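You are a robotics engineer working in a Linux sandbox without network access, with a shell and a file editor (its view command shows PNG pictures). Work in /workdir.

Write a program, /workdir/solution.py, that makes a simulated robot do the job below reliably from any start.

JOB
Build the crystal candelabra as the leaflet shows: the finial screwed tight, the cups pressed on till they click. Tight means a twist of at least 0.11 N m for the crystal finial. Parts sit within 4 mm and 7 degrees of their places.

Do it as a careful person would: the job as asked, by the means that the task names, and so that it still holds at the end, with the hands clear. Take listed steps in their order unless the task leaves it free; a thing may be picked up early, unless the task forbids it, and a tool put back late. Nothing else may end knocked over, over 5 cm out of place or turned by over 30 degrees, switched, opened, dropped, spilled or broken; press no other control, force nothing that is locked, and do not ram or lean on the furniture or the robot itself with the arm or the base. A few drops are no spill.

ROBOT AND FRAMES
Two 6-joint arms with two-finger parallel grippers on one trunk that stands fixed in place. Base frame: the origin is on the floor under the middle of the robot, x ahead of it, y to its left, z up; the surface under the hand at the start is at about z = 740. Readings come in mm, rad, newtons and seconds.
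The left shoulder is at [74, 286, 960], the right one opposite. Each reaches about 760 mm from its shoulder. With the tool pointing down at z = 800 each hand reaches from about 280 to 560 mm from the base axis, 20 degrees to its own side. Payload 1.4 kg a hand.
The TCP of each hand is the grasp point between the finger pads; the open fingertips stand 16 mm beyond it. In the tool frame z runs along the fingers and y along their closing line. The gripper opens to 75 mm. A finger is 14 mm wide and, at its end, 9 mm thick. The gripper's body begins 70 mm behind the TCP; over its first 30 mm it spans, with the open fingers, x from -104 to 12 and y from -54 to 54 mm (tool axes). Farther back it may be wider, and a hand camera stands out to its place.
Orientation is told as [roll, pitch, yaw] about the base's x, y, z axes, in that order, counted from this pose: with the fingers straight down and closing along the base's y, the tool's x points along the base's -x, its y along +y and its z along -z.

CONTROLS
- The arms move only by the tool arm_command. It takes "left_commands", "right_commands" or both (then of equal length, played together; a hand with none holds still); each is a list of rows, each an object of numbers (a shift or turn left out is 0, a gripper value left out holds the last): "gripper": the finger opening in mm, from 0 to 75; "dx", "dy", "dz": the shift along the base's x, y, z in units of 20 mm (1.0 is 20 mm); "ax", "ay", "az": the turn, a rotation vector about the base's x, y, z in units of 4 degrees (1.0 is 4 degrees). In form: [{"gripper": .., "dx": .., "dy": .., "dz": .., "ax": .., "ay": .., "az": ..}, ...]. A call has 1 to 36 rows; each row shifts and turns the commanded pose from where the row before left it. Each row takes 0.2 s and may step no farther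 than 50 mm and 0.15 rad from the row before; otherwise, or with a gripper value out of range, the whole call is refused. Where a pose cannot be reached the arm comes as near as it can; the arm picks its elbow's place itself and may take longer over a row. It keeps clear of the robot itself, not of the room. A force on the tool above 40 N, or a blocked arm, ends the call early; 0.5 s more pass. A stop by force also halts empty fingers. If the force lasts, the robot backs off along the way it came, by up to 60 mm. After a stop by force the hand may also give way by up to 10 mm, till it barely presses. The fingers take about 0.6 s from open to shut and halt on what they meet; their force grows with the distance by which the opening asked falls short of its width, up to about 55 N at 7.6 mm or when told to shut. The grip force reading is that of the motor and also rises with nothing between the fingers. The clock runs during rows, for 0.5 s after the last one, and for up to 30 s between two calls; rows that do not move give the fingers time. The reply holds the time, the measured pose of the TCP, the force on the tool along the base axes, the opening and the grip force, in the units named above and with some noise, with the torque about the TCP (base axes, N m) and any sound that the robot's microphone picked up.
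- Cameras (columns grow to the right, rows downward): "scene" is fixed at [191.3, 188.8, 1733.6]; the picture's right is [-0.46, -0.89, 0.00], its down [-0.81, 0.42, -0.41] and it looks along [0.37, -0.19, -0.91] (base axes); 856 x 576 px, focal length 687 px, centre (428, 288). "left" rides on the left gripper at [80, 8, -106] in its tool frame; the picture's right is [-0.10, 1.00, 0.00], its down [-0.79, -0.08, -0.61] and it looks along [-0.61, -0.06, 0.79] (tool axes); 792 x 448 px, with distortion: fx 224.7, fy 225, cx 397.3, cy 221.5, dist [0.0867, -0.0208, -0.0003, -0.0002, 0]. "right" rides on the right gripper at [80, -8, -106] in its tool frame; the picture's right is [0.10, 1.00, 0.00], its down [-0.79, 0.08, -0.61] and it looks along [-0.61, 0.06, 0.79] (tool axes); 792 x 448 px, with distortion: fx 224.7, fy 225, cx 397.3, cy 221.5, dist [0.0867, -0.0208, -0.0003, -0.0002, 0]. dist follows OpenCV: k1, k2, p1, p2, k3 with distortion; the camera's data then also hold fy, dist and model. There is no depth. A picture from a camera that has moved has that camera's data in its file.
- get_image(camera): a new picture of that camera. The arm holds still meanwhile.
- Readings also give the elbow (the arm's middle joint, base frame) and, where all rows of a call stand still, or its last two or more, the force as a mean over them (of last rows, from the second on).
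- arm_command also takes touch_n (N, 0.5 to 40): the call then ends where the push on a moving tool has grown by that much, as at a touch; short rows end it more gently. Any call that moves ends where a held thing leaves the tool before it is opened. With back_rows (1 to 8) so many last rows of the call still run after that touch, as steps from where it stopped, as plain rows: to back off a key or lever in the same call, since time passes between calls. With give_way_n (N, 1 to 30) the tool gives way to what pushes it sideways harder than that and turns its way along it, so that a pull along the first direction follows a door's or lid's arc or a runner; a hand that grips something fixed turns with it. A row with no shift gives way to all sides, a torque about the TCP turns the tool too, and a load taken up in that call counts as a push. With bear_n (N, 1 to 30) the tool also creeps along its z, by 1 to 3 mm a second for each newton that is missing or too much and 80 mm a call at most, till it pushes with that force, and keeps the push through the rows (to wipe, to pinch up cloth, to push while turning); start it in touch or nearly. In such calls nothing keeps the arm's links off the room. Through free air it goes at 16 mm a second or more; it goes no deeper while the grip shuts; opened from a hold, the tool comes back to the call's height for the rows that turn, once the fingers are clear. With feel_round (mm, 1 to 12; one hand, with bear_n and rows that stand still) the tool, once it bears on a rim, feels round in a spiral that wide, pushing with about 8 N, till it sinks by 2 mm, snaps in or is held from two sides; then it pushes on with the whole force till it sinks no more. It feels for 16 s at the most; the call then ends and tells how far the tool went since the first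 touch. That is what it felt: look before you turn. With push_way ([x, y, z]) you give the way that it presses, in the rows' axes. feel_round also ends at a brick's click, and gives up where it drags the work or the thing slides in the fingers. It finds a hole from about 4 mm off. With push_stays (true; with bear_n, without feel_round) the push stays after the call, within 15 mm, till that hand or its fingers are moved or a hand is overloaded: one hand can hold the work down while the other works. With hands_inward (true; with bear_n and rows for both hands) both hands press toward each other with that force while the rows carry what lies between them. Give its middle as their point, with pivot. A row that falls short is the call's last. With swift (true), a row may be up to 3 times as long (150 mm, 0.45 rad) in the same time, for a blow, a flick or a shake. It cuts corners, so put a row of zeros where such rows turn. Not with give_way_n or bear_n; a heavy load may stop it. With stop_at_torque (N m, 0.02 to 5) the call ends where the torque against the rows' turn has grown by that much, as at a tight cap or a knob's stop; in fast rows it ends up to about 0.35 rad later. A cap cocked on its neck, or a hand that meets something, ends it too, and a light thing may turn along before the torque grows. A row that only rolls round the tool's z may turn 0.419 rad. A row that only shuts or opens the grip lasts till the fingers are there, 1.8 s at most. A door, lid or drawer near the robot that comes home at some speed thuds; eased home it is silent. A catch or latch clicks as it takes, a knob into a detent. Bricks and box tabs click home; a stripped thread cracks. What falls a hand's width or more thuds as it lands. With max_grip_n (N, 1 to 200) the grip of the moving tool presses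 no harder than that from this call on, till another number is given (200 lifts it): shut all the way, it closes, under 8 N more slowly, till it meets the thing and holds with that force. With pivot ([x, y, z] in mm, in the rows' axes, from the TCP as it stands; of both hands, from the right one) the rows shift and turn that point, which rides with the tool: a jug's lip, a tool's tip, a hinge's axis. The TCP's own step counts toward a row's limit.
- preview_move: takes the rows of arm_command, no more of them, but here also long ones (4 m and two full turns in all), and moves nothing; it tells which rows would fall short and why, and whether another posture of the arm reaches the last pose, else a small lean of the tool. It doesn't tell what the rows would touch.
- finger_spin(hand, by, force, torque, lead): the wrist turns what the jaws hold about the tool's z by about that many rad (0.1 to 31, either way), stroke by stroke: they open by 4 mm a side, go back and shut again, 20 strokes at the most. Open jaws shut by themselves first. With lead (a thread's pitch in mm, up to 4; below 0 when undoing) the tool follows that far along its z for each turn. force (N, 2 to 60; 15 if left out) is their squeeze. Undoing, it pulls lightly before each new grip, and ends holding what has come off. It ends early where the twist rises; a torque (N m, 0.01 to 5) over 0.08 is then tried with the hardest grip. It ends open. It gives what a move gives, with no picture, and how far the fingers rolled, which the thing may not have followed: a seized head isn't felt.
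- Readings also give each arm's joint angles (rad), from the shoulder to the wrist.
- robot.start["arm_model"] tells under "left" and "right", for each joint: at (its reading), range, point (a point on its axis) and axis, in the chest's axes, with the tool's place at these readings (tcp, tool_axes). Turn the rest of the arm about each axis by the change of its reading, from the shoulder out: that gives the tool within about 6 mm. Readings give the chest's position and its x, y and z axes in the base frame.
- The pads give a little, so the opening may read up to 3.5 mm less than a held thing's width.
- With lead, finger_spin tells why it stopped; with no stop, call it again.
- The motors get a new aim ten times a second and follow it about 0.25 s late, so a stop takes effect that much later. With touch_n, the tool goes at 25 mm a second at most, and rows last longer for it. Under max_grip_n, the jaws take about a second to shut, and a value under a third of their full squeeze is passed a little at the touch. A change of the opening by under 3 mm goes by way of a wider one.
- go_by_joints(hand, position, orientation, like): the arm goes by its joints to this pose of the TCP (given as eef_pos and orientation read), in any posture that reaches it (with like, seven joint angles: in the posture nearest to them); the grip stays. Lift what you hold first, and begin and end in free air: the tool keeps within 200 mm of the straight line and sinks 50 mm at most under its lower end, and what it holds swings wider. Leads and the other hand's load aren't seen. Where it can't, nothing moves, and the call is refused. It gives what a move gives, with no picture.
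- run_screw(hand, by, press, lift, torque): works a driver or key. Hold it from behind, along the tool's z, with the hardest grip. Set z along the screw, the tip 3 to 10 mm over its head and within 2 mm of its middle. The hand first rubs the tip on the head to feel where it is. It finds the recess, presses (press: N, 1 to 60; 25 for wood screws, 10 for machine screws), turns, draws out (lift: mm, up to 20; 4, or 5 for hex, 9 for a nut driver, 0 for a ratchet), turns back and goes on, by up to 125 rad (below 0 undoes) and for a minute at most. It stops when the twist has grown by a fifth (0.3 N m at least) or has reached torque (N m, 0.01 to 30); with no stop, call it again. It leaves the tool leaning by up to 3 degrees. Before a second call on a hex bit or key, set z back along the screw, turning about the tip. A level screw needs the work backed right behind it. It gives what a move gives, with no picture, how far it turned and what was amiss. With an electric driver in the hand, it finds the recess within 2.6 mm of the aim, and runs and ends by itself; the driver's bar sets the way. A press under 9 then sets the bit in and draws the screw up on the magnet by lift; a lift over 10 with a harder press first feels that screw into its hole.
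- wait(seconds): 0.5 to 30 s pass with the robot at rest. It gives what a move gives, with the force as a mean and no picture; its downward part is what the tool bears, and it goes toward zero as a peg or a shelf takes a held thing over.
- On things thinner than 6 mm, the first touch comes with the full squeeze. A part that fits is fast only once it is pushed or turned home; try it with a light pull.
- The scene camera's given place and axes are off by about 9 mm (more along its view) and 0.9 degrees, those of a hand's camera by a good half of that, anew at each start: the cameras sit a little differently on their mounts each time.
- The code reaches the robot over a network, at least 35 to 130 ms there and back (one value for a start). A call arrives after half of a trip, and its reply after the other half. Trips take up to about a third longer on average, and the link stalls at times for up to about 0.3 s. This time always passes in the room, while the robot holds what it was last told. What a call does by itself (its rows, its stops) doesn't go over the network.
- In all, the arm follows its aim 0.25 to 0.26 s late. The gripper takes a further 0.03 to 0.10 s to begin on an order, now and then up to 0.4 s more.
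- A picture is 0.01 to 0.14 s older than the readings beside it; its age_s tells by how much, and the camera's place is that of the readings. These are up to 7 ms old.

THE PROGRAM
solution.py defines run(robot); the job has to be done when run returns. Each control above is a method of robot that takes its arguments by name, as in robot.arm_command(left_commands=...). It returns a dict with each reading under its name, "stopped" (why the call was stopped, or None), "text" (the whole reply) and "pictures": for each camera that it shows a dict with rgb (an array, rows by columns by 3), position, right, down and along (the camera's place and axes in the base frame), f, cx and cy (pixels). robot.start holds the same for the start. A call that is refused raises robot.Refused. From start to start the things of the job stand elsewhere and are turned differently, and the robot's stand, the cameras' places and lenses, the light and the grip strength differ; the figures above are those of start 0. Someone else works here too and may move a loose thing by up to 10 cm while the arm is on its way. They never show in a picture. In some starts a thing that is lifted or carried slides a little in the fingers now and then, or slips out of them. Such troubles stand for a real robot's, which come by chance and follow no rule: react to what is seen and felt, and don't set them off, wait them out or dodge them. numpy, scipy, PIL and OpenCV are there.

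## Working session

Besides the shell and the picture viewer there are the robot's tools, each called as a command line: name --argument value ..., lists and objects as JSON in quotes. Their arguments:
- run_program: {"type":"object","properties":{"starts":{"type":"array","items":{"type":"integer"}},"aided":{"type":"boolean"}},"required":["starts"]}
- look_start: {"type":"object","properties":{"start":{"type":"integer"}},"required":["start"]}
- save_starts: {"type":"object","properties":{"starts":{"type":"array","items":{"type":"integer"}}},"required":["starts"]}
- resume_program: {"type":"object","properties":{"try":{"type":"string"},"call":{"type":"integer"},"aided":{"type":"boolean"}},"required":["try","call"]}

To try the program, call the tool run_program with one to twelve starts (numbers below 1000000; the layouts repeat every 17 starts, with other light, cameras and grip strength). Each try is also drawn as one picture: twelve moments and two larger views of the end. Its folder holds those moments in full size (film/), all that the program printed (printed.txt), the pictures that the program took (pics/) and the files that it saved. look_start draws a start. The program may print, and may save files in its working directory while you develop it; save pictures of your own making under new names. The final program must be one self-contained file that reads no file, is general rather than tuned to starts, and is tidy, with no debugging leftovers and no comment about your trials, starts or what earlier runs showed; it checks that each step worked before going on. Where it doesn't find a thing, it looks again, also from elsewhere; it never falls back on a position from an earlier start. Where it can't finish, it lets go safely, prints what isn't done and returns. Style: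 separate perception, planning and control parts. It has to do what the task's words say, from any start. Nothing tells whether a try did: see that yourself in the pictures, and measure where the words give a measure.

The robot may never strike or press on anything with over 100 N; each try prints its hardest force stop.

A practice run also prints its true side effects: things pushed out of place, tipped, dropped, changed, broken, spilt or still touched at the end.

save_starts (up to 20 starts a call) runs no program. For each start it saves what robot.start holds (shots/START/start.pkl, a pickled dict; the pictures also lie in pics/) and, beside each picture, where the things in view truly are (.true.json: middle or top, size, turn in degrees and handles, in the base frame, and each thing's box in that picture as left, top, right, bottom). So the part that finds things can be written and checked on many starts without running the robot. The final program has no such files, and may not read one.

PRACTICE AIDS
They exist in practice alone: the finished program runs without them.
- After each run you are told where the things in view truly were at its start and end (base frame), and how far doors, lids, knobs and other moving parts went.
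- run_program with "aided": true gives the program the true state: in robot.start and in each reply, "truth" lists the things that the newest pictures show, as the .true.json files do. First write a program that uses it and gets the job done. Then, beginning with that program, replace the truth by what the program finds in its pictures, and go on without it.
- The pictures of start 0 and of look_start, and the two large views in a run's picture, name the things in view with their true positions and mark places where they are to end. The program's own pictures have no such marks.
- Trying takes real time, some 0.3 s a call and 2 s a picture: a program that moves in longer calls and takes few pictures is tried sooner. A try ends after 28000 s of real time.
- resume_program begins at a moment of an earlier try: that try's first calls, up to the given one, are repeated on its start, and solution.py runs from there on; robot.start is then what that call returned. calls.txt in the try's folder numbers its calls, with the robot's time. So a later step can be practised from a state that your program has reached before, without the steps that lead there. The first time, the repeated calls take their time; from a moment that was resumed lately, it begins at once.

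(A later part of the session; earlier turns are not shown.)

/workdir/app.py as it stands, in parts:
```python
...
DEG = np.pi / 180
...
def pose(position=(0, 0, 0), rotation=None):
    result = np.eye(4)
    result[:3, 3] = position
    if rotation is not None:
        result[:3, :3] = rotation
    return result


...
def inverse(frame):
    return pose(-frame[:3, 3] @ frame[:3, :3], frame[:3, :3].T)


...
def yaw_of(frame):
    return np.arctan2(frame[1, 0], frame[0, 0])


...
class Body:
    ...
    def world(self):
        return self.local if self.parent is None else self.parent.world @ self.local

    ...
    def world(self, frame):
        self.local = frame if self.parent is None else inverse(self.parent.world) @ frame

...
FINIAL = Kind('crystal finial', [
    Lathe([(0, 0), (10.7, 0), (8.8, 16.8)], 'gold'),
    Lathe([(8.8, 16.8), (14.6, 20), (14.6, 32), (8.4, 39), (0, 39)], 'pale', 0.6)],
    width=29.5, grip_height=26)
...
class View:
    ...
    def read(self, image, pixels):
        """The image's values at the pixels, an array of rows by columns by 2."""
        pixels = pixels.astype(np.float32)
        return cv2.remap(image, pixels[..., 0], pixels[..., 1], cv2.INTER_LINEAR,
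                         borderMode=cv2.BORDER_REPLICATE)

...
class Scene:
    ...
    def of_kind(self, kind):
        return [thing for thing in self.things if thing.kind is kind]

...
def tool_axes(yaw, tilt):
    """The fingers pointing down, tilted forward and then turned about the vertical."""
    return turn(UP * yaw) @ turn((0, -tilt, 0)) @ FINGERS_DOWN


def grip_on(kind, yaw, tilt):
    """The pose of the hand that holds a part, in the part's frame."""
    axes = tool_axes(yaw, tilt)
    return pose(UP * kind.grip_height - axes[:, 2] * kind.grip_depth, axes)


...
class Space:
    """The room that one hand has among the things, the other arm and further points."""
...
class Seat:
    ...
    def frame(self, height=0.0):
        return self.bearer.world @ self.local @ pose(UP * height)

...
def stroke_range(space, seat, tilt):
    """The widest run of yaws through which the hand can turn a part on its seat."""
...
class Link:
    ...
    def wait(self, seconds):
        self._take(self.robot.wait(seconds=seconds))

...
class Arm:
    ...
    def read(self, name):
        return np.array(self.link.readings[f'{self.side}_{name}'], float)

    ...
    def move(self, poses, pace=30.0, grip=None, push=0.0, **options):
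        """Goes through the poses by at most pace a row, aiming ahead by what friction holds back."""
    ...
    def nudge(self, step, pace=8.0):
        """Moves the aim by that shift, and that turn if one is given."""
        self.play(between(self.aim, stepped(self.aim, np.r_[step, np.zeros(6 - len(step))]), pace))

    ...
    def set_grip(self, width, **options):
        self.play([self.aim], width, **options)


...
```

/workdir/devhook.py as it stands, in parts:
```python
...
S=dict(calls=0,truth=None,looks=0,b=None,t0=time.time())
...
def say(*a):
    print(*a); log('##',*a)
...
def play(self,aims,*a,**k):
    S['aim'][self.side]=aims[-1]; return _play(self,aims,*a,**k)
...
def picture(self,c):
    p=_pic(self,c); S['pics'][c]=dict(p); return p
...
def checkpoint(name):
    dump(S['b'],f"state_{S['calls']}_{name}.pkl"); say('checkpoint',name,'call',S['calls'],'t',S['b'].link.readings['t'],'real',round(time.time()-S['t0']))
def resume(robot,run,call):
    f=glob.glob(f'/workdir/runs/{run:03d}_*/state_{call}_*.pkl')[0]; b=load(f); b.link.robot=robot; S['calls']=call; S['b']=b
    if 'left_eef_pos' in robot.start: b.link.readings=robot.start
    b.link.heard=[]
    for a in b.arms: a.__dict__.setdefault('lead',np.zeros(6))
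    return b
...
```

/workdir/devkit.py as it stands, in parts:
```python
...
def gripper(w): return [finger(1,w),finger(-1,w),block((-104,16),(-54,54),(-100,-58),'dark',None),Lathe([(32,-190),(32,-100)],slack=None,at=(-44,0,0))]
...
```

```bash
cd /workdir; cat src/50_plan.py src/60_control.py
```

```text
# ========================================================================= planning

LOOK_HEIGHT, HOVER = 55.0, 14.0


def tool_axes(yaw, tilt):
    """The fingers pointing down, tilted forward and then turned about the vertical."""
    return turn(UP * yaw) @ turn((0, -tilt, 0)) @ FINGERS_DOWN


def grip_on(kind, yaw, tilt):
    """The pose of the hand that holds a part, in the part's frame."""
    axes = tool_axes(yaw, tilt)
    return pose(UP * kind.grip_height - axes[:, 2] * kind.grip_depth, axes)


def raised(frame, height):
    return shifted(frame, UP * height)


def drawn_back(frame, distance):
    return frame @ pose((0, 0, -distance))


def between(start, end, spacing):
    """Poses from start to end at about that spacing, a degree counting as 5 mm."""
    step = difference(end, start)
    count = int(np.ceil(max(np.linalg.norm(step[:3]), 290 * np.linalg.norm(step[3:]), 1) / spacing))
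    return [stepped(start, step * k / count) for k in range(1, count + 1)]


def carrying(hand, part, goal):
    """The hand's pose that brings the part which it holds to the goal, with the least turn."""
    held = hand @ part.local
    hand = turned(hand, swing(held[:3, 2], goal[:3, 2]), held[:3, 3])
    if part.kind.yaw_period:
        twist = wrapped(yaw_of(goal) - yaw_of(hand @ part.local), part.kind.yaw_period)
        hand = turned(hand, UP * twist, held[:3, 3])
    return shifted(hand, goal[:3, 3] - held[:3, 3])


class Space:
    """The room that one hand has among the things, the other arm and further points."""

    LEAST_STRAIN = 0.68

    def __init__(self, scene, arm, opening=None, leave=(), other_arm=True, points=()):
        gripper = arm.gripper
        self.scene, self.arm = scene, arm
        self.shells = gripper.shells(arm.width if opening is None else opening)
        clouds = [np.reshape(points, (-1, 3))]
        for thing in scene.things:
            if thing.parent is gripper and thing not in leave:
                self.shells += [(thing.local, hull) for hull in thing.kind.envelope]
            elif thing not in leave:
                clouds.append(place(thing.world, thing.kind.skin))
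        for other in scene.arms:
            if other_arm and other is not arm:
                clouds.append(other.skin(other.gripper.world))
        self.points = np.vstack(clouds)
        self.corners = np.vstack([place(frame, hull.corners) for frame, hull in self.shells])

    def clearance(self, hand, enough=30.0):
        """The distance from the hand in that pose to the nearest thing, or to the leaflet."""
        points = unplace(hand, self.points)
        beyond = unplace(self.scene.mat.world, place(hand, self.corners))[:, 0].max()
        nearest = min(enough, MAT_SIZE[0] / 2 + 70 - beyond)
        for frame, hull in self.shells:
            offsets = points - place(frame, hull.centre)
            near = np.einsum('ij,ij->i', offsets, offsets) < (hull.radius + nearest) ** 2
            if near.any():
                nearest = min(nearest, hull.distance(unplace(frame, points[near])).min())
        return nearest

    def height(self, hand):
        return place(hand, self.corners)[:, 2].min() - self.scene.level

    def strain(self, poses):
        """A cost for working in these poses: high near the joints' stops or near other things."""
        gap, margin = 25.0, 0.5
        for hand in poses[::-1]:
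            gap = self.clearance(hand, gap)
            if gap < 1.5 or self.height(hand) < -1:
                return np.inf
        for hand in (poses[0], poses[-2], poses[-1]):
            margin = min(margin, self.arm.margin(hand))
            if margin < 0.02:
                return np.inf
        return 0.1 / margin + 12 / gap

    def route(self, goal):
        """The shortest clear way to the goal through a few raised or drawn-in poses."""
        start = self.arm.gripper.world
        gap = min(16, self.clearance(start) - 1, self.clearance(goal) - 1)
        floor = min(20, self.height(start) - 1, self.height(goal) - 1)
        inward = [unit((self.arm.shoulder - end[:3, 3]) * (1, 1, 0)) for end in (start, goal)]
        tops = max(start[2, 3], goal[2, 3]) + np.array([0, 35, 70, 120])
        sides = [[end] + [shifted(end, UP * max(top - end[2, 3], 0) + way * back)
                          for top in (0, *tops) for back in (0, 70, 140) if top > end[2, 3] or back]
                 for end, way in zip((start, goal), inward)]
        ways = [[start, a, b, goal] for a in sides[0] for b in sides[1]]
        ways.sort(key=lambda way: sum(np.linalg.norm(a[:3, 3] - b[:3, 3]) + 10 * (a is not b)
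                                      for a, b in zip(way, way[1:])))
        known = {}

        def clear(a, b):
            if (id(a), id(b)) not in known:
                known[id(a), id(b)] = a is b or (
                    all(self.height(hand) > floor and self.clearance(hand, 17) > gap
                        for hand in between(a, b, 14))
                    and all(self.arm.margin(hand) > 0 for hand in between(a, b, 90)))
            return known[id(a), id(b)]

        for _, a, b, _ in ways:
            if clear(start, a) and clear(b, goal) and clear(a, b):
                return [hand for hand in (a, b) if hand is not start and hand is not goal] + [goal]
        raise Trouble(f'the {self.arm.side} hand has no clear way')


class Seat:
    """A place for one part of a kind on the thing that bears it.

    The part's base enters depth above its place. Tilts lists the hand's tilts, the best first.
    """

    def __init__(self, kind, bearer, local, depth, tilts):
        self.kind, self.bearer, self.local, self.depth = kind, bearer, local, depth
        self.tilts = np.array(tilts) * DEG
        self.part = None

    def frame(self, height=0.0):
        return self.bearer.world @ self.local @ pose(UP * height)

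    def point(self, height=0.0):
        return self.frame(height)[:3, 3]

    def release(self, tilt):
        """How far above its place the part is let go, for the rod must not meet the hand."""
        if self.kind not in BEADS:
            return 2.0 if self.kind is DROP else 0.0
        room = 56 / np.cos(tilt) + self.kind.grip_height + self.kind.grip_depth * np.cos(tilt)
        return max(0.0, self.depth - room)


class Stance:
    """Which arm moves a part, how its hand is tilted against the part, and its yaw at either end."""

    def __init__(self, arm, tilt, pick_yaw, seat_yaw):
        self.arm, self.tilt, self.pick_yaw, self.seat_yaw = arm, tilt, pick_yaw, seat_yaw


def pick_poses(part, yaw, tilt):
    grip = part.world @ grip_on(part.kind, yaw, tilt)
    return [raised(grip, max(LOOK_HEIGHT, part.kind.sunk + 15)), raised(grip, 25), grip]


def seat_poses(seat, yaw, tilt):
    grip = grip_on(seat.kind, yaw, tilt)
    low, high = seat.frame(seat.release(tilt)) @ grip, seat.frame(seat.depth + HOVER) @ grip
    return [high, *between(high, low, 30), drawn_back(low, 45)]


def bearing(arm, point):
    return np.arctan2(*(point - arm.shoulder)[1::-1])


def easy_yaws(arm, frame):
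    """Yaws in the frame at which the arm may hold its hand, each with its cost."""
    ahead = bearing(arm, frame[:3, 3]) - yaw_of(frame)
    return [(0.5 * off ** 2, ahead + off) for off in sorted(np.arange(-72, 73, 12) * DEG, key=abs)]


def least_strained(space, yaws, poses_at):
    """Of the yaws, cheapest first, the one with the least cost and strain, after that sum."""
    best = (np.inf, None)
    for cost, yaw in yaws:
        if cost + Space.LEAST_STRAIN < best[0]:
            best = min(best, (cost + space.strain(poses_at(yaw)), yaw), key=lambda pair: pair[0])
    return best


def choose_stance(scene, part, seat):
    """The easiest way for either arm to take the part to its seat."""
    kind, best = part.kind, (np.inf, None)
    for arm in sorted(scene.arms, key=lambda arm: np.linalg.norm(part.position - arm.shoulder)):
        crossing = max(0, -part.position[1] * np.sign(arm.shoulder[1])) / 50
        at_part = Space(scene, arm, kind.width + 20, [part], other_arm=False)
        at_seat = Space(scene, arm, kind.width + 12, [part], other_arm=False)
        for rank, tilt in enumerate(seat.tilts):
            cost = crossing + 0.15 * rank
            pairs = [(easy_yaws(arm, part.world), easy_yaws(arm, seat.frame()))]
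            if kind.yaw_period:
                middle = pairs[0][1][0][1]
                pairs = [([(pick_cost, yaw)], [(0.5 * off ** 2, middle + off)])
                         for pick_cost, yaw in pairs[0][0]
                         for off in [wrapped(yaw - middle, kind.yaw_period)]]
            for picks, seatings in pairs:
                if cost + picks[0][0] + seatings[0][0] + 2 * Space.LEAST_STRAIN >= best[0]:
                    continue
                seating, seat_yaw = least_strained(at_seat, seatings, lambda yaw: seat_poses(seat, yaw, tilt))
                if np.isfinite(seating):
                    picking, yaw = least_strained(at_part, picks, lambda yaw: pick_poses(part, yaw, tilt))
                    if cost + seating + picking < best[0]:
                        best = (cost + seating + picking, Stance(arm, tilt, yaw, seat_yaw))
    if best[1] is None:
        raise Trouble(f'no hand can take the {part.name} to its place')
    best[1].cost = best[0]
    return best[1]


def choose_watch_pose(scene, arm, worker, poses, opening, points):
    """A pose from which the arm's camera sees the points across the working hand's line of sight.

    The working hand goes through the poses, and works in the first.
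    """
    target = points.mean(axis=0)
    swept = np.vstack([worker.skin(hand, opening) for hand in poses])
    space = Space(scene, arm, FULL_OPENING, other_arm=False, points=np.vstack([swept, points]))
    covers = [Body('', [hull], poses[0] @ frame) for frame, hull in worker.gripper.shells(opening)]
    covers += [thing for thing in scene.things if worker.gripper not in thing.lineage()]
    other_sight = unit((target - place(poses[0], worker.gripper.camera.local[:3, 3])) * (1, 1, 0))
    options = [arm.gripper.world]
    for yaw in bearing(arm, target) + np.array([-60, -40, -20, 0, 20, 40, 60]) * DEG:
        for tilt, back, up in ((25, 70, 50), (25, 105, 70), (35, 80, 30), (35, 115, 50),
                               (35, 150, 70), (35, 190, 80)):
            options.append(pose(target - heading(yaw) * back + UP * up, tool_axes(yaw, tilt * DEG)))
    costs = []
    for hand in options:
        eye = hand @ arm.gripper.camera.local
        sight = target - eye[:3, 3]
        costs.append(np.linalg.norm(sight) / 120 + 2.5 * (unit(sight * (1, 1, 0)) @ other_sight) ** 2
                     + 6 * (1 - unit(sight) @ eye[:3, 2]) - 0.4 * (hand is options[0]))
    best = (np.inf, None)
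    for i in np.argsort(costs):
        hand = options[i]
        if costs[i] < best[0] and space.clearance(hand) > 25 and arm.margin(hand) > 0.03:
            own = [Body('', [hull], hand @ frame) for frame, hull in arm.gripper.shells(FULL_OPENING)[1:]]
            hidden = behind(place(hand, arm.gripper.camera.local[:3, 3]), points, covers + own)
            best = min(best, (costs[i] + 3 * hidden.mean(), hand), key=lambda option: option[0])
    if best[1] is None:
        raise Trouble(f'the {arm.side} hand finds no place to watch from')
    return best[1]


def stroke_range(space, seat, tilt):
    """The widest run of yaws through which the hand can turn a part on its seat."""
    yaws = bearing(space.arm, seat.point()) - yaw_of(seat.frame()) + np.arange(-60, 61, 10) * DEG
    hands = [seat.frame(4) @ grip_on(seat.kind, yaw, tilt) for yaw in yaws]
    free = [space.arm.margin(hand) > 0.08 and space.clearance(hand) > 8 for hand in hands]
    runs = [(j - i, yaws[i], yaws[j]) for i in range(len(yaws)) for j in range(i + 2, len(yaws))
            if all(free[i:j + 1])]
    if not runs:
        raise Trouble(f'there is no room to turn the {seat.kind.name}')
    return max(runs)[1:]
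# ========================================================================== control


class Link:
    """The robot, its latest readings, and what its microphone has heard."""

    def __init__(self, robot):
        self.robot, self.readings, self.heard = robot, robot.start, []

    def _take(self, reply):
        self.readings = reply
        self.heard += [line for line in reply['text'].split('\n') if line.startswith('heard')]

    def command(self, **arguments):
        """Returns why the move ended early or fell short, if it did."""
        try:
            self._take(self.robot.arm_command(**arguments))
        except self.robot.Refused as refusal:
            raise Trouble(f'the robot refused a move: {refusal}')
        short = [line for line in self.readings['text'].split('\n') if 'out of reach' in line]
        return self.readings['stopped'] or ' '.join(short)

    def wait(self, seconds):
        self._take(self.robot.wait(seconds=seconds))

    def hears(self, sound):
        return any(sound in line for line in self.heard)

    def picture(self, camera):
        return self.robot.get_image(camera=camera)['pictures'][camera]


class Arm:
    """One arm. It takes true poses in the scene's frame and allows for its own errors."""

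    MAX_ROWS = 36
    STIFFNESS = np.array([80.0, 80, 80, 10, 10, 10])
    FRICTION_LAG = np.array([3.5, 8.5, 7, 10, 3, 3]) / 1000

    def __init__(self, link, side):
        self.link, self.side = link, side
        self.chain = Chain(link.readings, side)
        self.shoulder = self.chain.points[0]
        self.deviation = Deviation(self.chain)
        self.aim, self.lead = self.reading, np.zeros(6)
        picture = link.readings['pictures'][side]
        axes = turn(rotvec_of(np.array([picture[key] for key in ('right', 'down', 'along')]).T))
        self.gripper = Gripper(side, self.reading, pose(picture['position'], axes))

    def read(self, name):
        return np.array(self.link.readings[f'{self.side}_{name}'], float)

    @property
    def reading(self):
        return pose(self.read('eef_pos'),
                    Rotation.from_euler('xyz', self.read('orientation')).as_matrix() @ FINGERS_DOWN)

    @property
    def angles(self):
        return self.read('joint angles')[self.chain.used]

    @property
    def width(self):
        return float(self.read('width'))

    def refresh(self):
        self.gripper.world = stepped(self.reading, self.deviation.at(self.angles)[0])
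        self.gripper.open_to(self.width)

    def doubt(self):
        return 1.5 * self.deviation.at(self.angles)[1] + freedom(0.7, 0.15, 0.15)

    def learn(self):
        """Takes the gripper's present pose as what a picture has shown."""
        self.deviation.learn(self.angles, difference(self.gripper.world, self.reading),
                             self.gripper.doubt)

    def _solve(self, hand):
        """The reading and the joint angles at which the hand truly has that pose."""
        angles = self.angles
        for _ in range(2):
            reading = stepped(hand, -self.deviation.at(angles)[0])
            solved = self.chain.solve(reading, angles)
            if solved is None:
                return reading, None
            angles = solved
        return stepped(hand, -self.deviation.at(angles)[0]), angles

    def margin(self, hand):
        angles = self.chain.solve(stepped(hand, -difference(self.gripper.world, self.reading)), self.angles)
        return -1.0 if angles is None else self.chain.margin(angles)

    def skin(self, hand, opening=None):
        """Points on the hand and the forearm, with the hand in that pose."""
        points = place(hand, self.gripper.skin(self.width if opening is None else opening))
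        angles = self._solve(hand)[1]
        if angles is None:
            return points
        elbow, wrist = self.chain.forward(angles)[2][2:4]
        return np.vstack([points, tube(elbow, wrist, 50).skin()])

    def _joint_step(self, angles, change):
        return difference(self.chain.forward(angles + change)[0], self.chain.forward(angles)[0])

    def _windup(self, angles, push):
        """How far the joints' aims must lead for the hand to push straight down with that force."""
        return -push / 1000 * self.chain.forward(angles)[1][2] / self.STIFFNESS

    def spring(self, push):
        return self._joint_step(self.angles, self._windup(self.angles, push))

    def play(self, aims, grip=None, **options):
        """Sends one row for each aim."""
        while aims:
            batch, aims = aims[:self.MAX_ROWS], aims[self.MAX_ROWS:]
            steps = [difference(b, a) / np.repeat([20, 4 * DEG], 3)
                     for a, b in zip([self.aim] + batch, batch)]
            rows = [dict(zip(('dx', 'dy', 'dz', 'ax', 'ay', 'az'), map(float, step))) for step in steps]
            if grip is not None:
                rows[0]['gripper'] = float(np.clip(grip, 0, FULL_OPENING))
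            stopped = self.link.command(**{f'{self.side}_commands': rows}, **options)
            jacobian = self.chain.forward(self.angles)[1]
            for step in steps[-4:]:
                change = np.linalg.solve(jacobian, step * np.repeat([20, 4 * DEG], 3))
                self.lead = np.clip(self.lead + change, -self.FRICTION_LAG, self.FRICTION_LAG)
            self.aim = self.reading if stopped else batch[-1]
            self.refresh()
            if stopped:
                raise Trouble(f'the {self.side} hand stopped: {stopped}')

    def move(self, poses, pace=30.0, grip=None, push=0.0, **options):
        """Goes through the poses by at most pace a row, aiming ahead by what friction holds back."""
        aims, before = [self.aim], self.angles
        for hand in poses:
            reading, angles = self._solve(hand)
            if angles is not None:
                lag = np.clip(angles - before, -self.FRICTION_LAG, self.FRICTION_LAG)
                reading = stepped(reading, self._joint_step(angles, lag + self._windup(angles, push)))
                before = angles
            aims += between(aims[-1], reading, pace)
        if len(aims) > 3:
            aims.insert(-1, stepped(aims[-2], 0.7 * difference(aims[-1], aims[-2])))
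            aims.insert(1, stepped(aims[0], 0.3 * difference(aims[1], aims[0])))
        self.play(aims[1:], grip, **options)

    def nudge(self, step, pace=8.0):
        """Moves the aim by that shift, and that turn if one is given."""
        self.play(between(self.aim, stepped(self.aim, np.r_[step, np.zeros(6 - len(step))]), pace))

    def inch(self, body, shift, pace=8.0):
        """Shifts a body that rides on the hand a little, by the arm's three stiff joints alone."""
        jacobian = self.chain.forward(self.angles)[1]
        lever = body.position - self.gripper.position
        rates = (jacobian[:3] + np.cross(jacobian[3:].T, lever).T)[:, :3]
        change = np.linalg.solve(rates, shift)
        worthwhile = np.abs(change) * np.linalg.norm(rates, axis=0) > 0.3
        change += 0.7 * worthwhile * (np.sign(change) * self.FRICTION_LAG[:3] - self.lead[:3])
        self.nudge(self._joint_step(self.angles, np.r_[change, 0, 0, 0]), pace)

    def steer(self, body, goal, sideways, upwards=1.5):
        """Works against friction until the body, which rides on the hand, is that near the goal."""
        origin = self.aim[:3, 3] + goal - body.position
        for _ in range(8):
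            error = goal - body.position
            if np.linalg.norm(error[:2]) < sideways and abs(error[2]) < upwards:
                return
            if np.linalg.norm(self.aim[:3, 3] + error - origin) > 20:
                break
            self.inch(body, error * (1, 1, abs(error[2]) > 0.7 * upwards))
        if np.linalg.norm((goal - body.position) / (sideways, sideways, upwards)) > 2.5:
            raise Trouble(f'the {self.side} hand does not get to its place')

    def set_grip(self, width, **options):
        self.play([self.aim], width, **options)
```

```bash
cd /workdir; cat src/70_job.py plan.py devhook.py devrun.py build.py
```

```text
# ========================================================================== the job


class Builder:
    """Takes the leaflet's steps one by one, and checks each."""

    def __init__(self, robot):
        self.link = Link(robot)
        self.arms = [Arm(self.link, side) for side in ('left', 'right')]
        self.scene = Scene(self.link, self.arms)
        self.seats = []

    def other(self, arm):
        return self.arms[arm is self.arms[0]]

    def travel(self, arm, goal, grip=None):
        space = Space(self.scene, arm, None if grip is None else max(grip, arm.width))
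        loaded = [thing for thing in self.scene.things if thing.parent is arm.gripper]
        arm.move(space.route(goal), 26 if loaded else 40, grip, -sum(t.kind.weight for t in loaded))

    def prepare(self):
        """Calibrates the cameras, and finds the mat and the kit."""
        scene, pictures = self.scene, self.link.readings['pictures']
        views = [View(pictures[arm.side], arm.gripper.camera) for arm in self.arms]
        for arm, view in zip(self.arms, views):
            if calibrate_mount(arm.gripper, [view]) < 0.5:
                raise Trouble(f'the {arm.side} fingers are not made out')
        if not scene.find_mat(views):
            raise Trouble('the mat is not found')
        views = []
        for across in (230, 110):
            for arm, sign in zip(self.arms, (1, -1)):
                spot = place(scene.mat.world, (-110 if across > 200 else -130, sign * across, 215))
                yaw = yaw_of(scene.mat.world) - sign * (0 if across > 200 else 10 * DEG)
                self.travel(arm, pose(spot, tool_axes(yaw, 18 * DEG)), 20)
            views += [scene.snapshot(arm) for arm in self.arms]
        scene.take_stock(views, {kind: kind.count for kind in (FOOT, RACK, CROWN, DROP, CANDLE, FINIAL, CUP) + BEADS})
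        self.lay_out()

    def lay_out(self):
        self.foot, self.crown = self.scene.of_kind(FOOT)[0], self.scene.of_kind(CROWN)[0]
        height, self.seats = COLLAR_HEIGHT, []
        for kind in BEADS + (CROWN,):
            self.seats.append(Seat(kind, self.foot, pose(UP * height), ROD_HEIGHT - height,
                                   (35, 40, 30) if kind is CROWN else (45, 40, 35, 30)))
            height += kind.height
        self.seats.append(Seat(FINIAL, self.foot, pose(UP * height), ROD_HEIGHT - height, (40, 35, 45)))

    def pick(self, stance, part):
        arm, kind = stance.arm, part.kind
        self.travel(arm, pick_poses(part, stance.pick_yaw, stance.tilt)[0], kind.width + 20)
        outlines = self.scene.look([arm], {part: freedom(4, 0, 3 if kind.yaw_period else 0, lift=0)}, (16, 8, 3))
        if mean_support(outlines, part) < Scene.SEEN:
            raise Trouble(f'the {part.name} is not where it was')
        grip = pick_poses(part, stance.pick_yaw, stance.tilt)[-1]
        arm.move([raised(grip, 35), raised(grip, 1)], 14)
        arm.steer(arm.gripper, grip[:3, 3], 1.2, 1.3)
        arm.set_grip(0, max_grip_n=kind.squeeze)
        if abs(arm.width - kind.width) > 5:
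            raise Trouble(f'the fingers closed to {arm.width} mm on the {part.name}')
        part.rest_on(arm.gripper)
        part.local[1, 3] = 0
        arm.move([raised(arm.gripper.world, kind.sunk + 25)], 10, push=-kind.weight)

    def observe(self, part, seat, slip):
        """Looks with both cameras how the part lies in the hand, and where its seat is."""
        loose = {self.foot: freedom(1, 0.25, lift=0),
                 part: freedom(slip, 0.3 * slip, slip if part.kind.yaw_period else 0)}
        if self.foot in self.crown.lineage():
            loose[self.crown] = freedom(0.4, 0.4, 2)
        outlines = self.scene.look(self.arms, loose)
        if mean_support(outlines, part) < Scene.SEEN:
            raise Trouble(f'the {part.name} is not seen in the hand')

    def align(self, arm, part, seat):
        """Brings the part that the hand holds to just over where it enters its seat."""
        self.observe(part, seat, 2.5)
        arm.move([carrying(arm.gripper.world, part, seat.frame(seat.depth + 6))], 8, push=-part.kind.weight)
        arm.steer(part, seat.point(seat.depth + 4), 1.2, 2)
        self.observe(part, seat, 1)
        arm.steer(part, seat.point(seat.depth + 3), 0.55, 2)
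        print('aligned', part.position - seat.point(seat.depth), lean_of(part.world) / DEG)

    def height_over(self, part, seat):
        return unplace(seat.frame(), part.position)[2]

    def bring(self, part, seat):
        stance = choose_stance(self.scene, part, seat)
        arm, kind = stance.arm, part.kind
        print(part.name, arm.side, np.round(np.degrees([stance.tilt, stance.pick_yaw + yaw_of(part.world), stance.seat_yaw + yaw_of(seat.frame())])), round(stance.cost, 2))
        poses = seat_poses(seat, stance.seat_yaw, stance.tilt)
        points = np.array([seat.point(seat.depth + height) for height in np.linspace(-10, 25, 8)])
        watch = choose_watch_pose(self.scene, self.other(arm), arm, [poses[0], *poses[-2:], *pick_poses(part, stance.pick_yaw, stance.tilt)[::2]],
                                  kind.width + 12, np.vstack([points + 8 * heading(a) for a in range(0, 6)]))
        if watch is not self.other(arm).gripper.world:
            self.travel(self.other(arm), watch, FULL_OPENING)
        self.pick(stance, part)
        self.travel(arm, carrying(poses[0], part, seat.frame(seat.depth + HOVER)))
        self.align(arm, part, seat)
        return stance

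    def slide(self, stance, part, seat):
        arm = stance.arm
        arm.inch(part, seat.point(seat.depth - 7) - part.position, 3)
        print('entered', self.height_over(part, seat) - seat.depth)
        if self.height_over(part, seat) > seat.depth - 3.5:
            raise Trouble(f'the {part.name} does not enter')
        low, height = seat.release(stance.tilt), self.height_over(part, seat)
        count = int(np.ceil((height - low) / 32))
        for goal in np.linspace(height, low, count + 1)[1:]:
            arm.move([carrying(arm.gripper.world, part, seat.frame(goal))], 7, push=-part.kind.weight)
            print('slid', self.height_over(part, seat) - goal)
            if self.height_over(part, seat) > goal + 9:
                break

    def let_go(self, arm, part, seat):
        arm.set_grip(part.kind.width + 12)
        twist = yaw_of(inverse(seat.frame()) @ part.world)
        part.rest_on(seat.bearer, seat.local @ upright(0, 0, 0, twist))
        arm.move([drawn_back(arm.gripper.world, 45)], 16)
        self.observe(part, seat, 1.5)
        seat.part = part

    def thread(self, seat):
        part = self.scene.of_kind(seat.kind)[0]
        stance = self.bring(part, seat)
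        self.slide(stance, part, seat)
        self.let_go(stance.arm, part, seat)
from devhook import *
def go(robot):
    b=resume(robot,14,135); st=b.stance; arm=st.arm; seat=b.seats[4]; part=b.scene.of_kind(FINIAL)[0]
    def show(tag):
        T={t['name'].split()[-1]:t for t in S['truth']}
        J=arm.chain.forward(arm.angles)[1]; lag=difference(arm.reading,arm.aim); w=np.linalg.solve(J.T,arm.STIFFNESS*np.linalg.solve(J,lag))
        say(tag,f"t{b.link.readings['t']:.0f} Tz{arm.read('ft_torque')[2]} L{w[5]:.2f} w{arm.width}",*[f"{k[:2]}{T[k]['centre'][2] if k=='finial' else ''},{T[k]['yaw']:.0f}" for k in ('finial','crown','foot') if k in T],b.link.heard or ''); b.link.heard=[]
    arm.inch(part, seat.point(seat.depth - 6) - part.position, 3)
    low,high=stroke_range(Space(b.scene,arm,FINIAL.width+14,[part],other_arm=False),seat,st.tilt)
    poses=[seat.frame(8)@grip_on(FINIAL,y,st.tilt) for y in np.linspace(low,high,5)]
    pts=np.array([seat.point(h) for h in np.linspace(0,40,6)])
    w=choose_watch_pose(b.scene,b.other(arm),arm,poses,FINIAL.width+14,pts)
    b.travel(b.other(arm),w)
    def sweep(a,c,h,push): arm.move([seat.frame(h)@grip_on(FINIAL,y,st.tilt) for y in np.linspace(a,c,int(abs(a-c)/0.125)+2)[1:]],43,push=push)
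    yaw=st.seat_yaw
    for k in range(22):
        h=max(5.5-k*.3,1)
        sweep(yaw,low,h,2 if k==0 else 0); show(f'{k}')
        if k==0: sweep(low,low,h,0)
        arm.set_grip(FINIAL.width+14)
        sweep(low,high,h,0); yaw=high
        arm.set_grip(0,max_grip_n=25)
        if k%3==0: dump(b,f"state_{S['calls']}_s{k}.pkl")
import os,pickle,time,json,traceback,glob,sys
import numpy as np, cv2
import app
from app import *
np.set_printoptions(precision=1,suppress=True,linewidth=200)
U=np.r_[1,1,1,DEG,DEG,DEG]
S=dict(calls=0,truth=None,looks=0,b=None,t0=time.time())
LOG=None
def log(*a):
    print(*a,file=LOG,flush=True)
def say(*a):
    print(*a); log('##',*a)
app.print=say
S['aim']={}
_play=Arm.play
def play(self,aims,*a,**k):
    S['aim'][self.side]=aims[-1]; return _play(self,aims,*a,**k)
Arm.play=play
class Spy:
    def __init__(s,r): s.r=r; s.start=r.start; s.Refused=r.Refused; S['truth']=r.start.get('truth')
    def __getattr__(s,name):
        f=getattr(s.r,name)
        def call(**k):
            rep=f(**k); S['calls']+=1
            if rep.get('truth'): S['truth']=rep['truth']
            if name!='get_image':
                for h in('left','right'):
                    if h+'_commands' in k or k.get('hand')==h or name=='wait':
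                        rows=k.get(h+'_commands',[]); d=np.array([[r.get(x,0) for x in('dx','dy','dz','ax','ay','az')] for r in rows]).reshape(-1,6).sum(0)*np.repeat([20,4],3)
                        arm=[a for a in S['b'].arms if a.side==h][0] if S['b'] else None
                        rd=pose(rep[h+'_eef_pos'],Rotation.from_euler('xyz',rep[h+'_orientation']).as_matrix()@FINGERS_DOWN)
                        log(f"{S['calls']} t{rep['t']} {h[0]} n{len(rows)} d{d} at{rd[:3,3]} lag{difference(rd,S['aim'].get(h,rd))/U} F{rep[h+'_contact_force']} T{rep[h+'_ft_torque']} w{rep[h+'_width']} g{rep[h+'_grip_force']}",{a:b for a,b in k.items() if 'commands' not in a} or '',rep['stopped'] or '',[l for l in rep['text'].split('\n') if not l.startswith(('t:','left_','right_','chest')) and 'joints allow' not in l] or '')
                S.setdefault('replies',[]).append((S['calls'],k,{a:b for a,b in rep.items() if a!='pictures'}))
            return rep
        return call
def paint(o,k=2):
    im=cv2.resize(o.view.rgb.astype(np.uint8),None,fx=k,fy=k,interpolation=cv2.INTER_CUBIC)
    pts,e,w=o.misfit(.6)
    for (u,v),ww in zip(o.view.project(pts),w): cv2.circle(im,(int((u+.5)*k*8-4),int((v+.5)*k*8-4)),7,(0,255,0) if ww>.4 else (255,60,60),-1,cv2.LINE_AA,3)
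    return im[::-1,::-1]
KEY={'foot':'foot','crown':'crown'}
def true_err(body,foot):
    T=S['truth']
    if not T or foot is None: return ''
    f=[t for t in T if 'foot' in t['name']]; c=[t for t in T if body.name in t['name']]
    if not f or not c: return ''
    mine=place(body.world,UP*body.kind.height/2)-place(foot.world,UP*90)
    t=min(c,key=lambda t:np.linalg.norm(np.subtract(t['centre'],f[0]['centre'])-mine))
    return f"err{mine-np.subtract(t['centre'],f[0]['centre'])} true{t['centre']} tilt{t['tilt']} yaw{t['yaw']}"
def dump(obj,path):
    b=S['b']; r=b.link.robot; rd=b.link.readings; b.link.robot=None; b.link.readings={k:v for k,v in rd.items() if k!='pictures'}
    class P(pickle.Pickler):
        def persistent_id(s,o):
            if isinstance(o,Kind): return [k for k,v in vars(app).items() if v is o][0]
            if isinstance(o,(Lathe,Hull)):
                for k,v in vars(app).items():
                    if isinstance(v,Kind) and any(o is x for x in v.solids): return (k,[o is x for x in v.solids].index(True))
    with open(path,'wb') as f: P(f).dump(obj)
    b.link.robot=r; b.link.readings=rd
def load(path):
    class Q(pickle.Unpickler):
        def persistent_load(s,p):
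            if isinstance(p,str): return getattr(app,p)
            L=getattr(app,p[0]).solids; return L[min(p[1],len(L)-1)]
    obj=Q(open(path,'rb')).load()
    b=obj[0] if isinstance(obj,tuple) else obj
    for t in b.scene.things: t.solids=list(t.kind.solids)
    return obj
_look=Scene.look; _pic=Link.picture
def picture(self,c):
    p=_pic(self,c); S['pics'][c]=dict(p); return p
def look(self,arms,loose=None,*a,**k):
    S['looks']+=1; n=S['looks']; S['pics']={}; pred=[x.gripper.world for x in arms]; before={b:b.local.copy() for b in loose or {}}; t=time.process_time()
    dump((S['b'],arms,loose,a,k,S['truth']),f'looks/{n:03d}.pkl')
    out=_look(self,arms,loose,*a,**k); t=time.process_time()-t
    for c,p in S['pics'].items(): p['rgb']=cv2.imencode('.png',p['rgb'],[cv2.IMWRITE_PNG_COMPRESSION,1])[1]
    pickle.dump((S['pics'],S['truth']),open(f'looks/{n:03d}.pics','wb'))
    cv2.imwrite(f'looks/{n:03d}.jpg',np.vstack([paint(o) for o in out])[...,::-1],[cv2.IMWRITE_JPEG_QUALITY,88])
    log(f"  LOOK {n} cpu{t:.1f}",*[f"{x.side[0]} q{o.misfit(.6)[2].mean():.2f}/{len(o.points)} d{difference(x.gripper.world,p)/U}" for x,o,p in zip(arms,out,pred)])
    foot=(self.of_kind(FOOT)+[None])[0]
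    for b in loose or {}:
        par=b.parent.world if b.parent else np.eye(4)
        log(f"     {b.name}",*[f"{o.support(b)[0]:.2f}/{o.support(b)[1]}" for o in out],f"moved{difference(b.world,par@before[b])/U} +-{b.doubt/U} at{b.position} lean{lean_of(b.world)/DEG:.1f}",true_err(b,foot) if b is not foot else [ (t['centre'],t['yaw'],t['tilt']) for t in S['truth'] or [] if 'foot' in t['name']])
    return out
def checkpoint(name):
    dump(S['b'],f"state_{S['calls']}_{name}.pkl"); say('checkpoint',name,'call',S['calls'],'t',S['b'].link.readings['t'],'real',round(time.time()-S['t0']))
def resume(robot,run,call):
    f=glob.glob(f'/workdir/runs/{run:03d}_*/state_{call}_*.pkl')[0]; b=load(f); b.link.robot=robot; S['calls']=call; S['b']=b
    if 'left_eef_pos' in robot.start: b.link.readings=robot.start
    b.link.heard=[]
    for a in b.arms: a.__dict__.setdefault('lead',np.zeros(6))
    return b
def main(robot):
    global LOG
    LOG=open('dev.log','w'); os.makedirs('looks',exist_ok=True); Scene.look=look; Link.picture=picture; S['t0']=time.time()
    g={}; exec(open('/workdir/plan.py').read(),g)
    try: g['go'](Spy(robot))
    except Exception: say(traceback.format_exc())
    finally:
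        pickle.dump(S.get('replies',[]),open('replies.pkl','wb'))
        if S['b']: checkpoint('end')
import sys,os,pickle,time,json,traceback,glob
sys.path.insert(0,'/workdir')
import numpy as np
import app, devhook
def run(robot):
    devhook.main(robot)
import glob,sys
src=''.join(open(f).read().rstrip('\n')+'\n\n\n' for f in sorted(glob.glob('/workdir/src/*.py'))).rstrip('\n')+'\n'
open('/workdir/app.py','w').write(src)
if 'final' in sys.argv: open('/workdir/solution.py','w').write(src)
elif 'dev' in sys.argv: open('/workdir/solution.py','w').write(open('/workdir/devrun.py').read())
```

```bash
cd /workdir; ls runs/016_start0 | head -40; tail -30 runs/016_start0/printed.txt; cat tools.py | head -60; cat dv.py | head -40
```

```text
calls.txt
dev.log
film
film.png
looks
printed.txt
replies.pkl
solution.py
state_142_s0.pkl
state_154_s3.pkl
state_166_s6.pkl
state_178_s9.pkl
state_190_s12.pkl
state_202_s15.pkl
state_214_s18.pkl
state_226_end.pkl
state_226_s21.pkl
0 t195 Tz0.03 L-0.48 w28.9 fi942.0,141 cr,-90 fo,-91 
1 t208 Tz0.06 L0.97 w29.6 fi942.0,22 cr,-90 fo,-91 
2 t221 Tz0.04 L5.14 w27.6 fi942.0,-95 cr,-90 fo,-91 
3 t233 Tz0.08 L5.86 w29.2 fi941.0,146 cr,-90 fo,-91 
4 t245 Tz0.02 L2.35 w29.4 fi941.0,27 cr,-90 fo,-91 
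5 t257 Tz0.08 L2.26 w27.8 fi941.0,-93 cr,-90 fo,-91 
6 t269 Tz0.01 L4.15 w29.8 fi940.0,147 cr,-90 fo,-91 
7 t281 Tz0.03 L3.44 w29.6 fi940.0,29 cr,-90 fo,-91 
8 t293 Tz0.05 L3.77 w28.0 fi940.0,-92 cr,-90 fo,-91 
9 t305 Tz0.08 L5.68 w29.7 fi939.0,149 cr,-90 fo,-91 
10 t317 Tz0.08 L8.50 w29.2 fi939.0,31 cr,-90 fo,-91 
11 t329 Tz0.02 L5.01 w28.0 fi939.0,-90 cr,-90 fo,-91 
12 t341 Tz0.06 L4.57 w29.4 fi938.0,150 cr,-90 fo,-91 
13 t353 Tz0.06 L5.23 w28.9 fi938.0,31 cr,-90 fo,-91 
14 t365 Tz0.03 L7.01 w28.0 fi938.0,-90 cr,-90 fo,-91 
15 t377 Tz0.0 L2.20 w29.8 fi937.0,150 cr,-90 fo,-91 
16 t389 Tz0.0 L6.16 w29.1 fi937.0,32 cr,-90 fo,-91 
17 t401 Tz0.05 L8.50 w27.9 fi937.0,-90 cr,-90 fo,-91 
18 t414 Tz0.18 L5.07 w29.1 fi936.0,165 cr,-90 fo,-91 
19 t426 Tz0.24 L2.64 w28.5 fi936.0,50 cr,167 fo,166 
20 t438 Tz0.24 L4.14 w27.8 fi936.0,-45 cr,73 fo,72 
21 t450 Tz0.34 L1.43 w27.5 fi936.0,-135 cr,-16 fo,-17 
checkpoint end call 226 t 457.3 real 372
import pickle, json, numpy as np, cv2, glob
from PIL import Image
def start(n): return pickle.load(open(f'/workdir/shots/{n}/start.pkl','rb'))
def truth(n):
    out=[]
    for c in ('scene','left','right'):
        for t in json.load(open(f'/workdir/shots/{n}/pics/000_{c}.true.json'))['things']:
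            if not any(o['name']==t['name'] and np.allclose(o['centre'],t['centre']) for o in out): out.append(t)
    return out
def save(name,img): Image.fromarray(np.ascontiguousarray(img).astype(np.uint8)).save(f'/workdir/tmp/{name}.png')
def up(img,k): return cv2.resize(img,None,fx=k,fy=k,interpolation=cv2.INTER_CUBIC)
def grid(imgs,cols):
    h=max(i.shape[0] for i in imgs); w=max(i.shape[1] for i in imgs)
    rows=(len(imgs)+cols-1)//cols
    g=np.zeros((rows*h,cols*w,3),np.uint8)
    for k,i in enumerate(imgs):
        if i.ndim==2: i=np.dstack([i]*3)
        g[k//cols*h:k//cols*h+i.shape[0],k%cols*w:k%cols*w+i.shape[1]]=i
    return g
def log(run): return pickle.load(open(glob.glob(f'/workdir/runs/{run:03d}_*/log.pkl')[0],'rb'))
def pics(run): return [(c,p,d) for d in log(run) if 'pictures' in d for c,p in d['pictures'].items()]
def flip(im): return np.ascontiguousarray(im[::-1,::-1])
from scipy.spatial.transform import Rotation as Rot
np.set_printoptions(precision=2,suppress=True,linewidth=170)
def camR(p):
    R=np.array([p['right'],p['down'],p['along']]).T
    u,_,v=np.linalg.svd(R); return u@v
def proj(p,X,R=None,C=None):
    R=camR(p) if R is None else R; C=np.array(p['position']) if C is None else C
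    Y=(np.asarray(X,float)-C)@R; x=Y[...,0]/Y[...,2]; y=Y[...,1]/Y[...,2]
    if 'dist' in p:
        k1,k2,p1,p2,k3=p['dist']; r2=x*x+y*y; d=1+k1*r2+k2*r2*r2
        x,y=x*d+2*p1*x*y+p2*(r2+2*x*x),y*d+p1*(r2+2*y*y)+2*p2*x*y
    return np.stack([p['f']*x+p['cx'],p.get('fy',p['f'])*y+p['cy']],-1)
def circ(c,r,n=40):
    a=np.linspace(0,2*np.pi,n,endpoint=False); return np.array(c)+np.c_[r*np.cos(a),r*np.sin(a),0*a]
def crop(im,x0,y0,x1,y1,k,ticks=10,fl=False):
    c=cv2.resize(im[y0:y1,x0:x1],None,fx=k,fy=k,interpolation=cv2.INTER_CUBIC)
    if fl: c=flip(c)
    H,W=c.shape[:2]
    if ticks:
      for x in range((x0//ticks+1)*ticks,x1,ticks):
        u=int((x-x0+.5)*k); u=W-u if fl else u; cv2.line(c,(u,0),(u,6),(0,255,0)); cv2.putText(c,str(x),(u-12,18),0,.35,(0,255,0))
      for y in range((y0//ticks+1)*ticks,y1,ticks):
        v=int((y-y0+.5)*k); v=H-v if fl else v; cv2.line(c,(0,v),(6,v),(0,255,0)); cv2.putText(c,str(y),(8,v+4),0,.35,(0,255,0))
    return c
def rays(p,uv,R=None):
    R=camR(p) if R is None else R
    K=np.array([[p['f'],0,p['cx']],[0,p.get('fy',p['f']),p['cy']],[0,0,1]])
    xy=cv2.undistortPointsIter(np.asarray(uv,float).reshape(-1,1,2),K,np.array(p.get('dist',np.zeros(5))),None,None,(3,50,1e-9)).reshape(-1,2)
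    return np.c_[xy,np.ones(len(xy))]@R.T
def back(p,uv,z,R=None,C=None):
    C=np.array(p['position']) if C is None else C
    d=rays(p,uv,R); return C+d*((z-C[2])/d[:,2])[:,None]
from app import *
from tools import start,truth,camR,save,grid,flip,crop
import glob,time,sys,pickle
np.set_printoptions(precision=2,suppress=True,linewidth=170)
U=np.r_[1,1,1,DEG,DEG,DEG]
def toolpose(rd,h): return pose(rd[h+'_eef_pos'],Rotation.from_euler('xyz',rd[h+'_orientation']).as_matrix()@FINGERS_DOWN)
def paint(o,k=2,box=None):
    im=cv2.resize(o.view.rgb.astype(np.uint8),None,fx=k,fy=k,interpolation=cv2.INTER_CUBIC)
    pts,e,w=o.misfit(.6)
    for (u,v),ww in zip(o.view.project(pts),w): cv2.circle(im,(int((u+.5)*k*8-4),int((v+.5)*k*8-4)),8,(0,255,0) if ww>.4 else (255,60,60),-1,cv2.LINE_AA,3)
    if box: im=im[max(box[1],0)*k:box[3]*k,max(box[0],0)*k:box[2]*k]
    return flip(im)
def draw(view,bodies,others=(),k=2,box=None,clear=False):
    o=Outline(view,bodies,others,clear=clear); o.search(3); return paint(o,k,box)
```

View /workdir/start0/pics/000_scene.png

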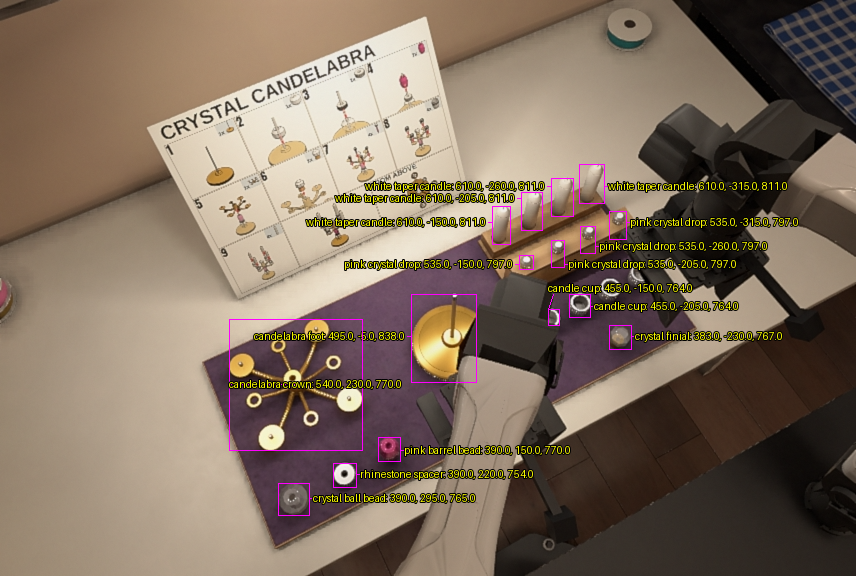

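```bash
cd /workdir; cat > plan.py <<'E'
from devhook import *
def go(robot):
    b=resume(robot,16,202); st=b.stance; arm=st.arm; seat=b.seats[4]; part=b.scene.of_kind(FINIAL)[0]
    def show(tag):
        T={t['name'].split()[-1]:t for t in S['truth']}
        say(tag,f"t{b.link.readings['t']:.0f} Tz{arm.read('ft_torque')[2]} w{arm.width} yaw{cur()/DEG:.1f}",*[f"{k[:2]}{T[k]['centre'] if k=='foot' else ''},{T[k]['yaw']:.0f}" for k in ('finial','crown','foot') if k in T],b.link.heard or ''); b.link.heard=[]
    def cur(): return yaw_of(inverse(seat.frame())@arm.gripper.world@pose(rotation=tool_axes(0,st.tilt).T))
    low,high=stroke_range(Space(b.scene,arm,FINIAL.width+14,[part],other_arm=False),seat,st.tilt)
    def sweep(a,c,step=.125,**o): arm.move([seat.frame(1)@grip_on(FINIAL,y,st.tilt) for y in np.linspace(a,c,int(abs(a-c)/step)+2)[1:]],43,**o)
    for k in range(4):
        try: sweep(high,low,stop_at_torque=0.13)
        except Trouble as t:
            say(t); say(b.link.readings['text']); show('stop'); b.link.picture('left'); b.link.wait(1); show('wait'); break
        show(k)
        arm.set_grip(FINIAL.width+14); sweep(low,high); arm.set_grip(0,max_grip_n=25)
    checkpoint('stop')
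    arm.play([arm.aim]*2); show('still')
    for k in range(6):
        arm.nudge(np.r_[0,0,0,0,0,-4*DEG]); b.link.picture('left'); show('n')
    arm.set_grip(FINIAL.width+14); b.link.picture('left'); show('open')
E
python3 build.py dev
```

```text
(no output)
```

resume_program --try "016" --call 202 --aided true

```text
refused: try: one of 006_start5, 006_start2, 007_start0, 008_start0, 009_start0, 010_start0, 011_start0, 012_start0, 013_start0, 014_start0, 015_start0, 016_start0
```

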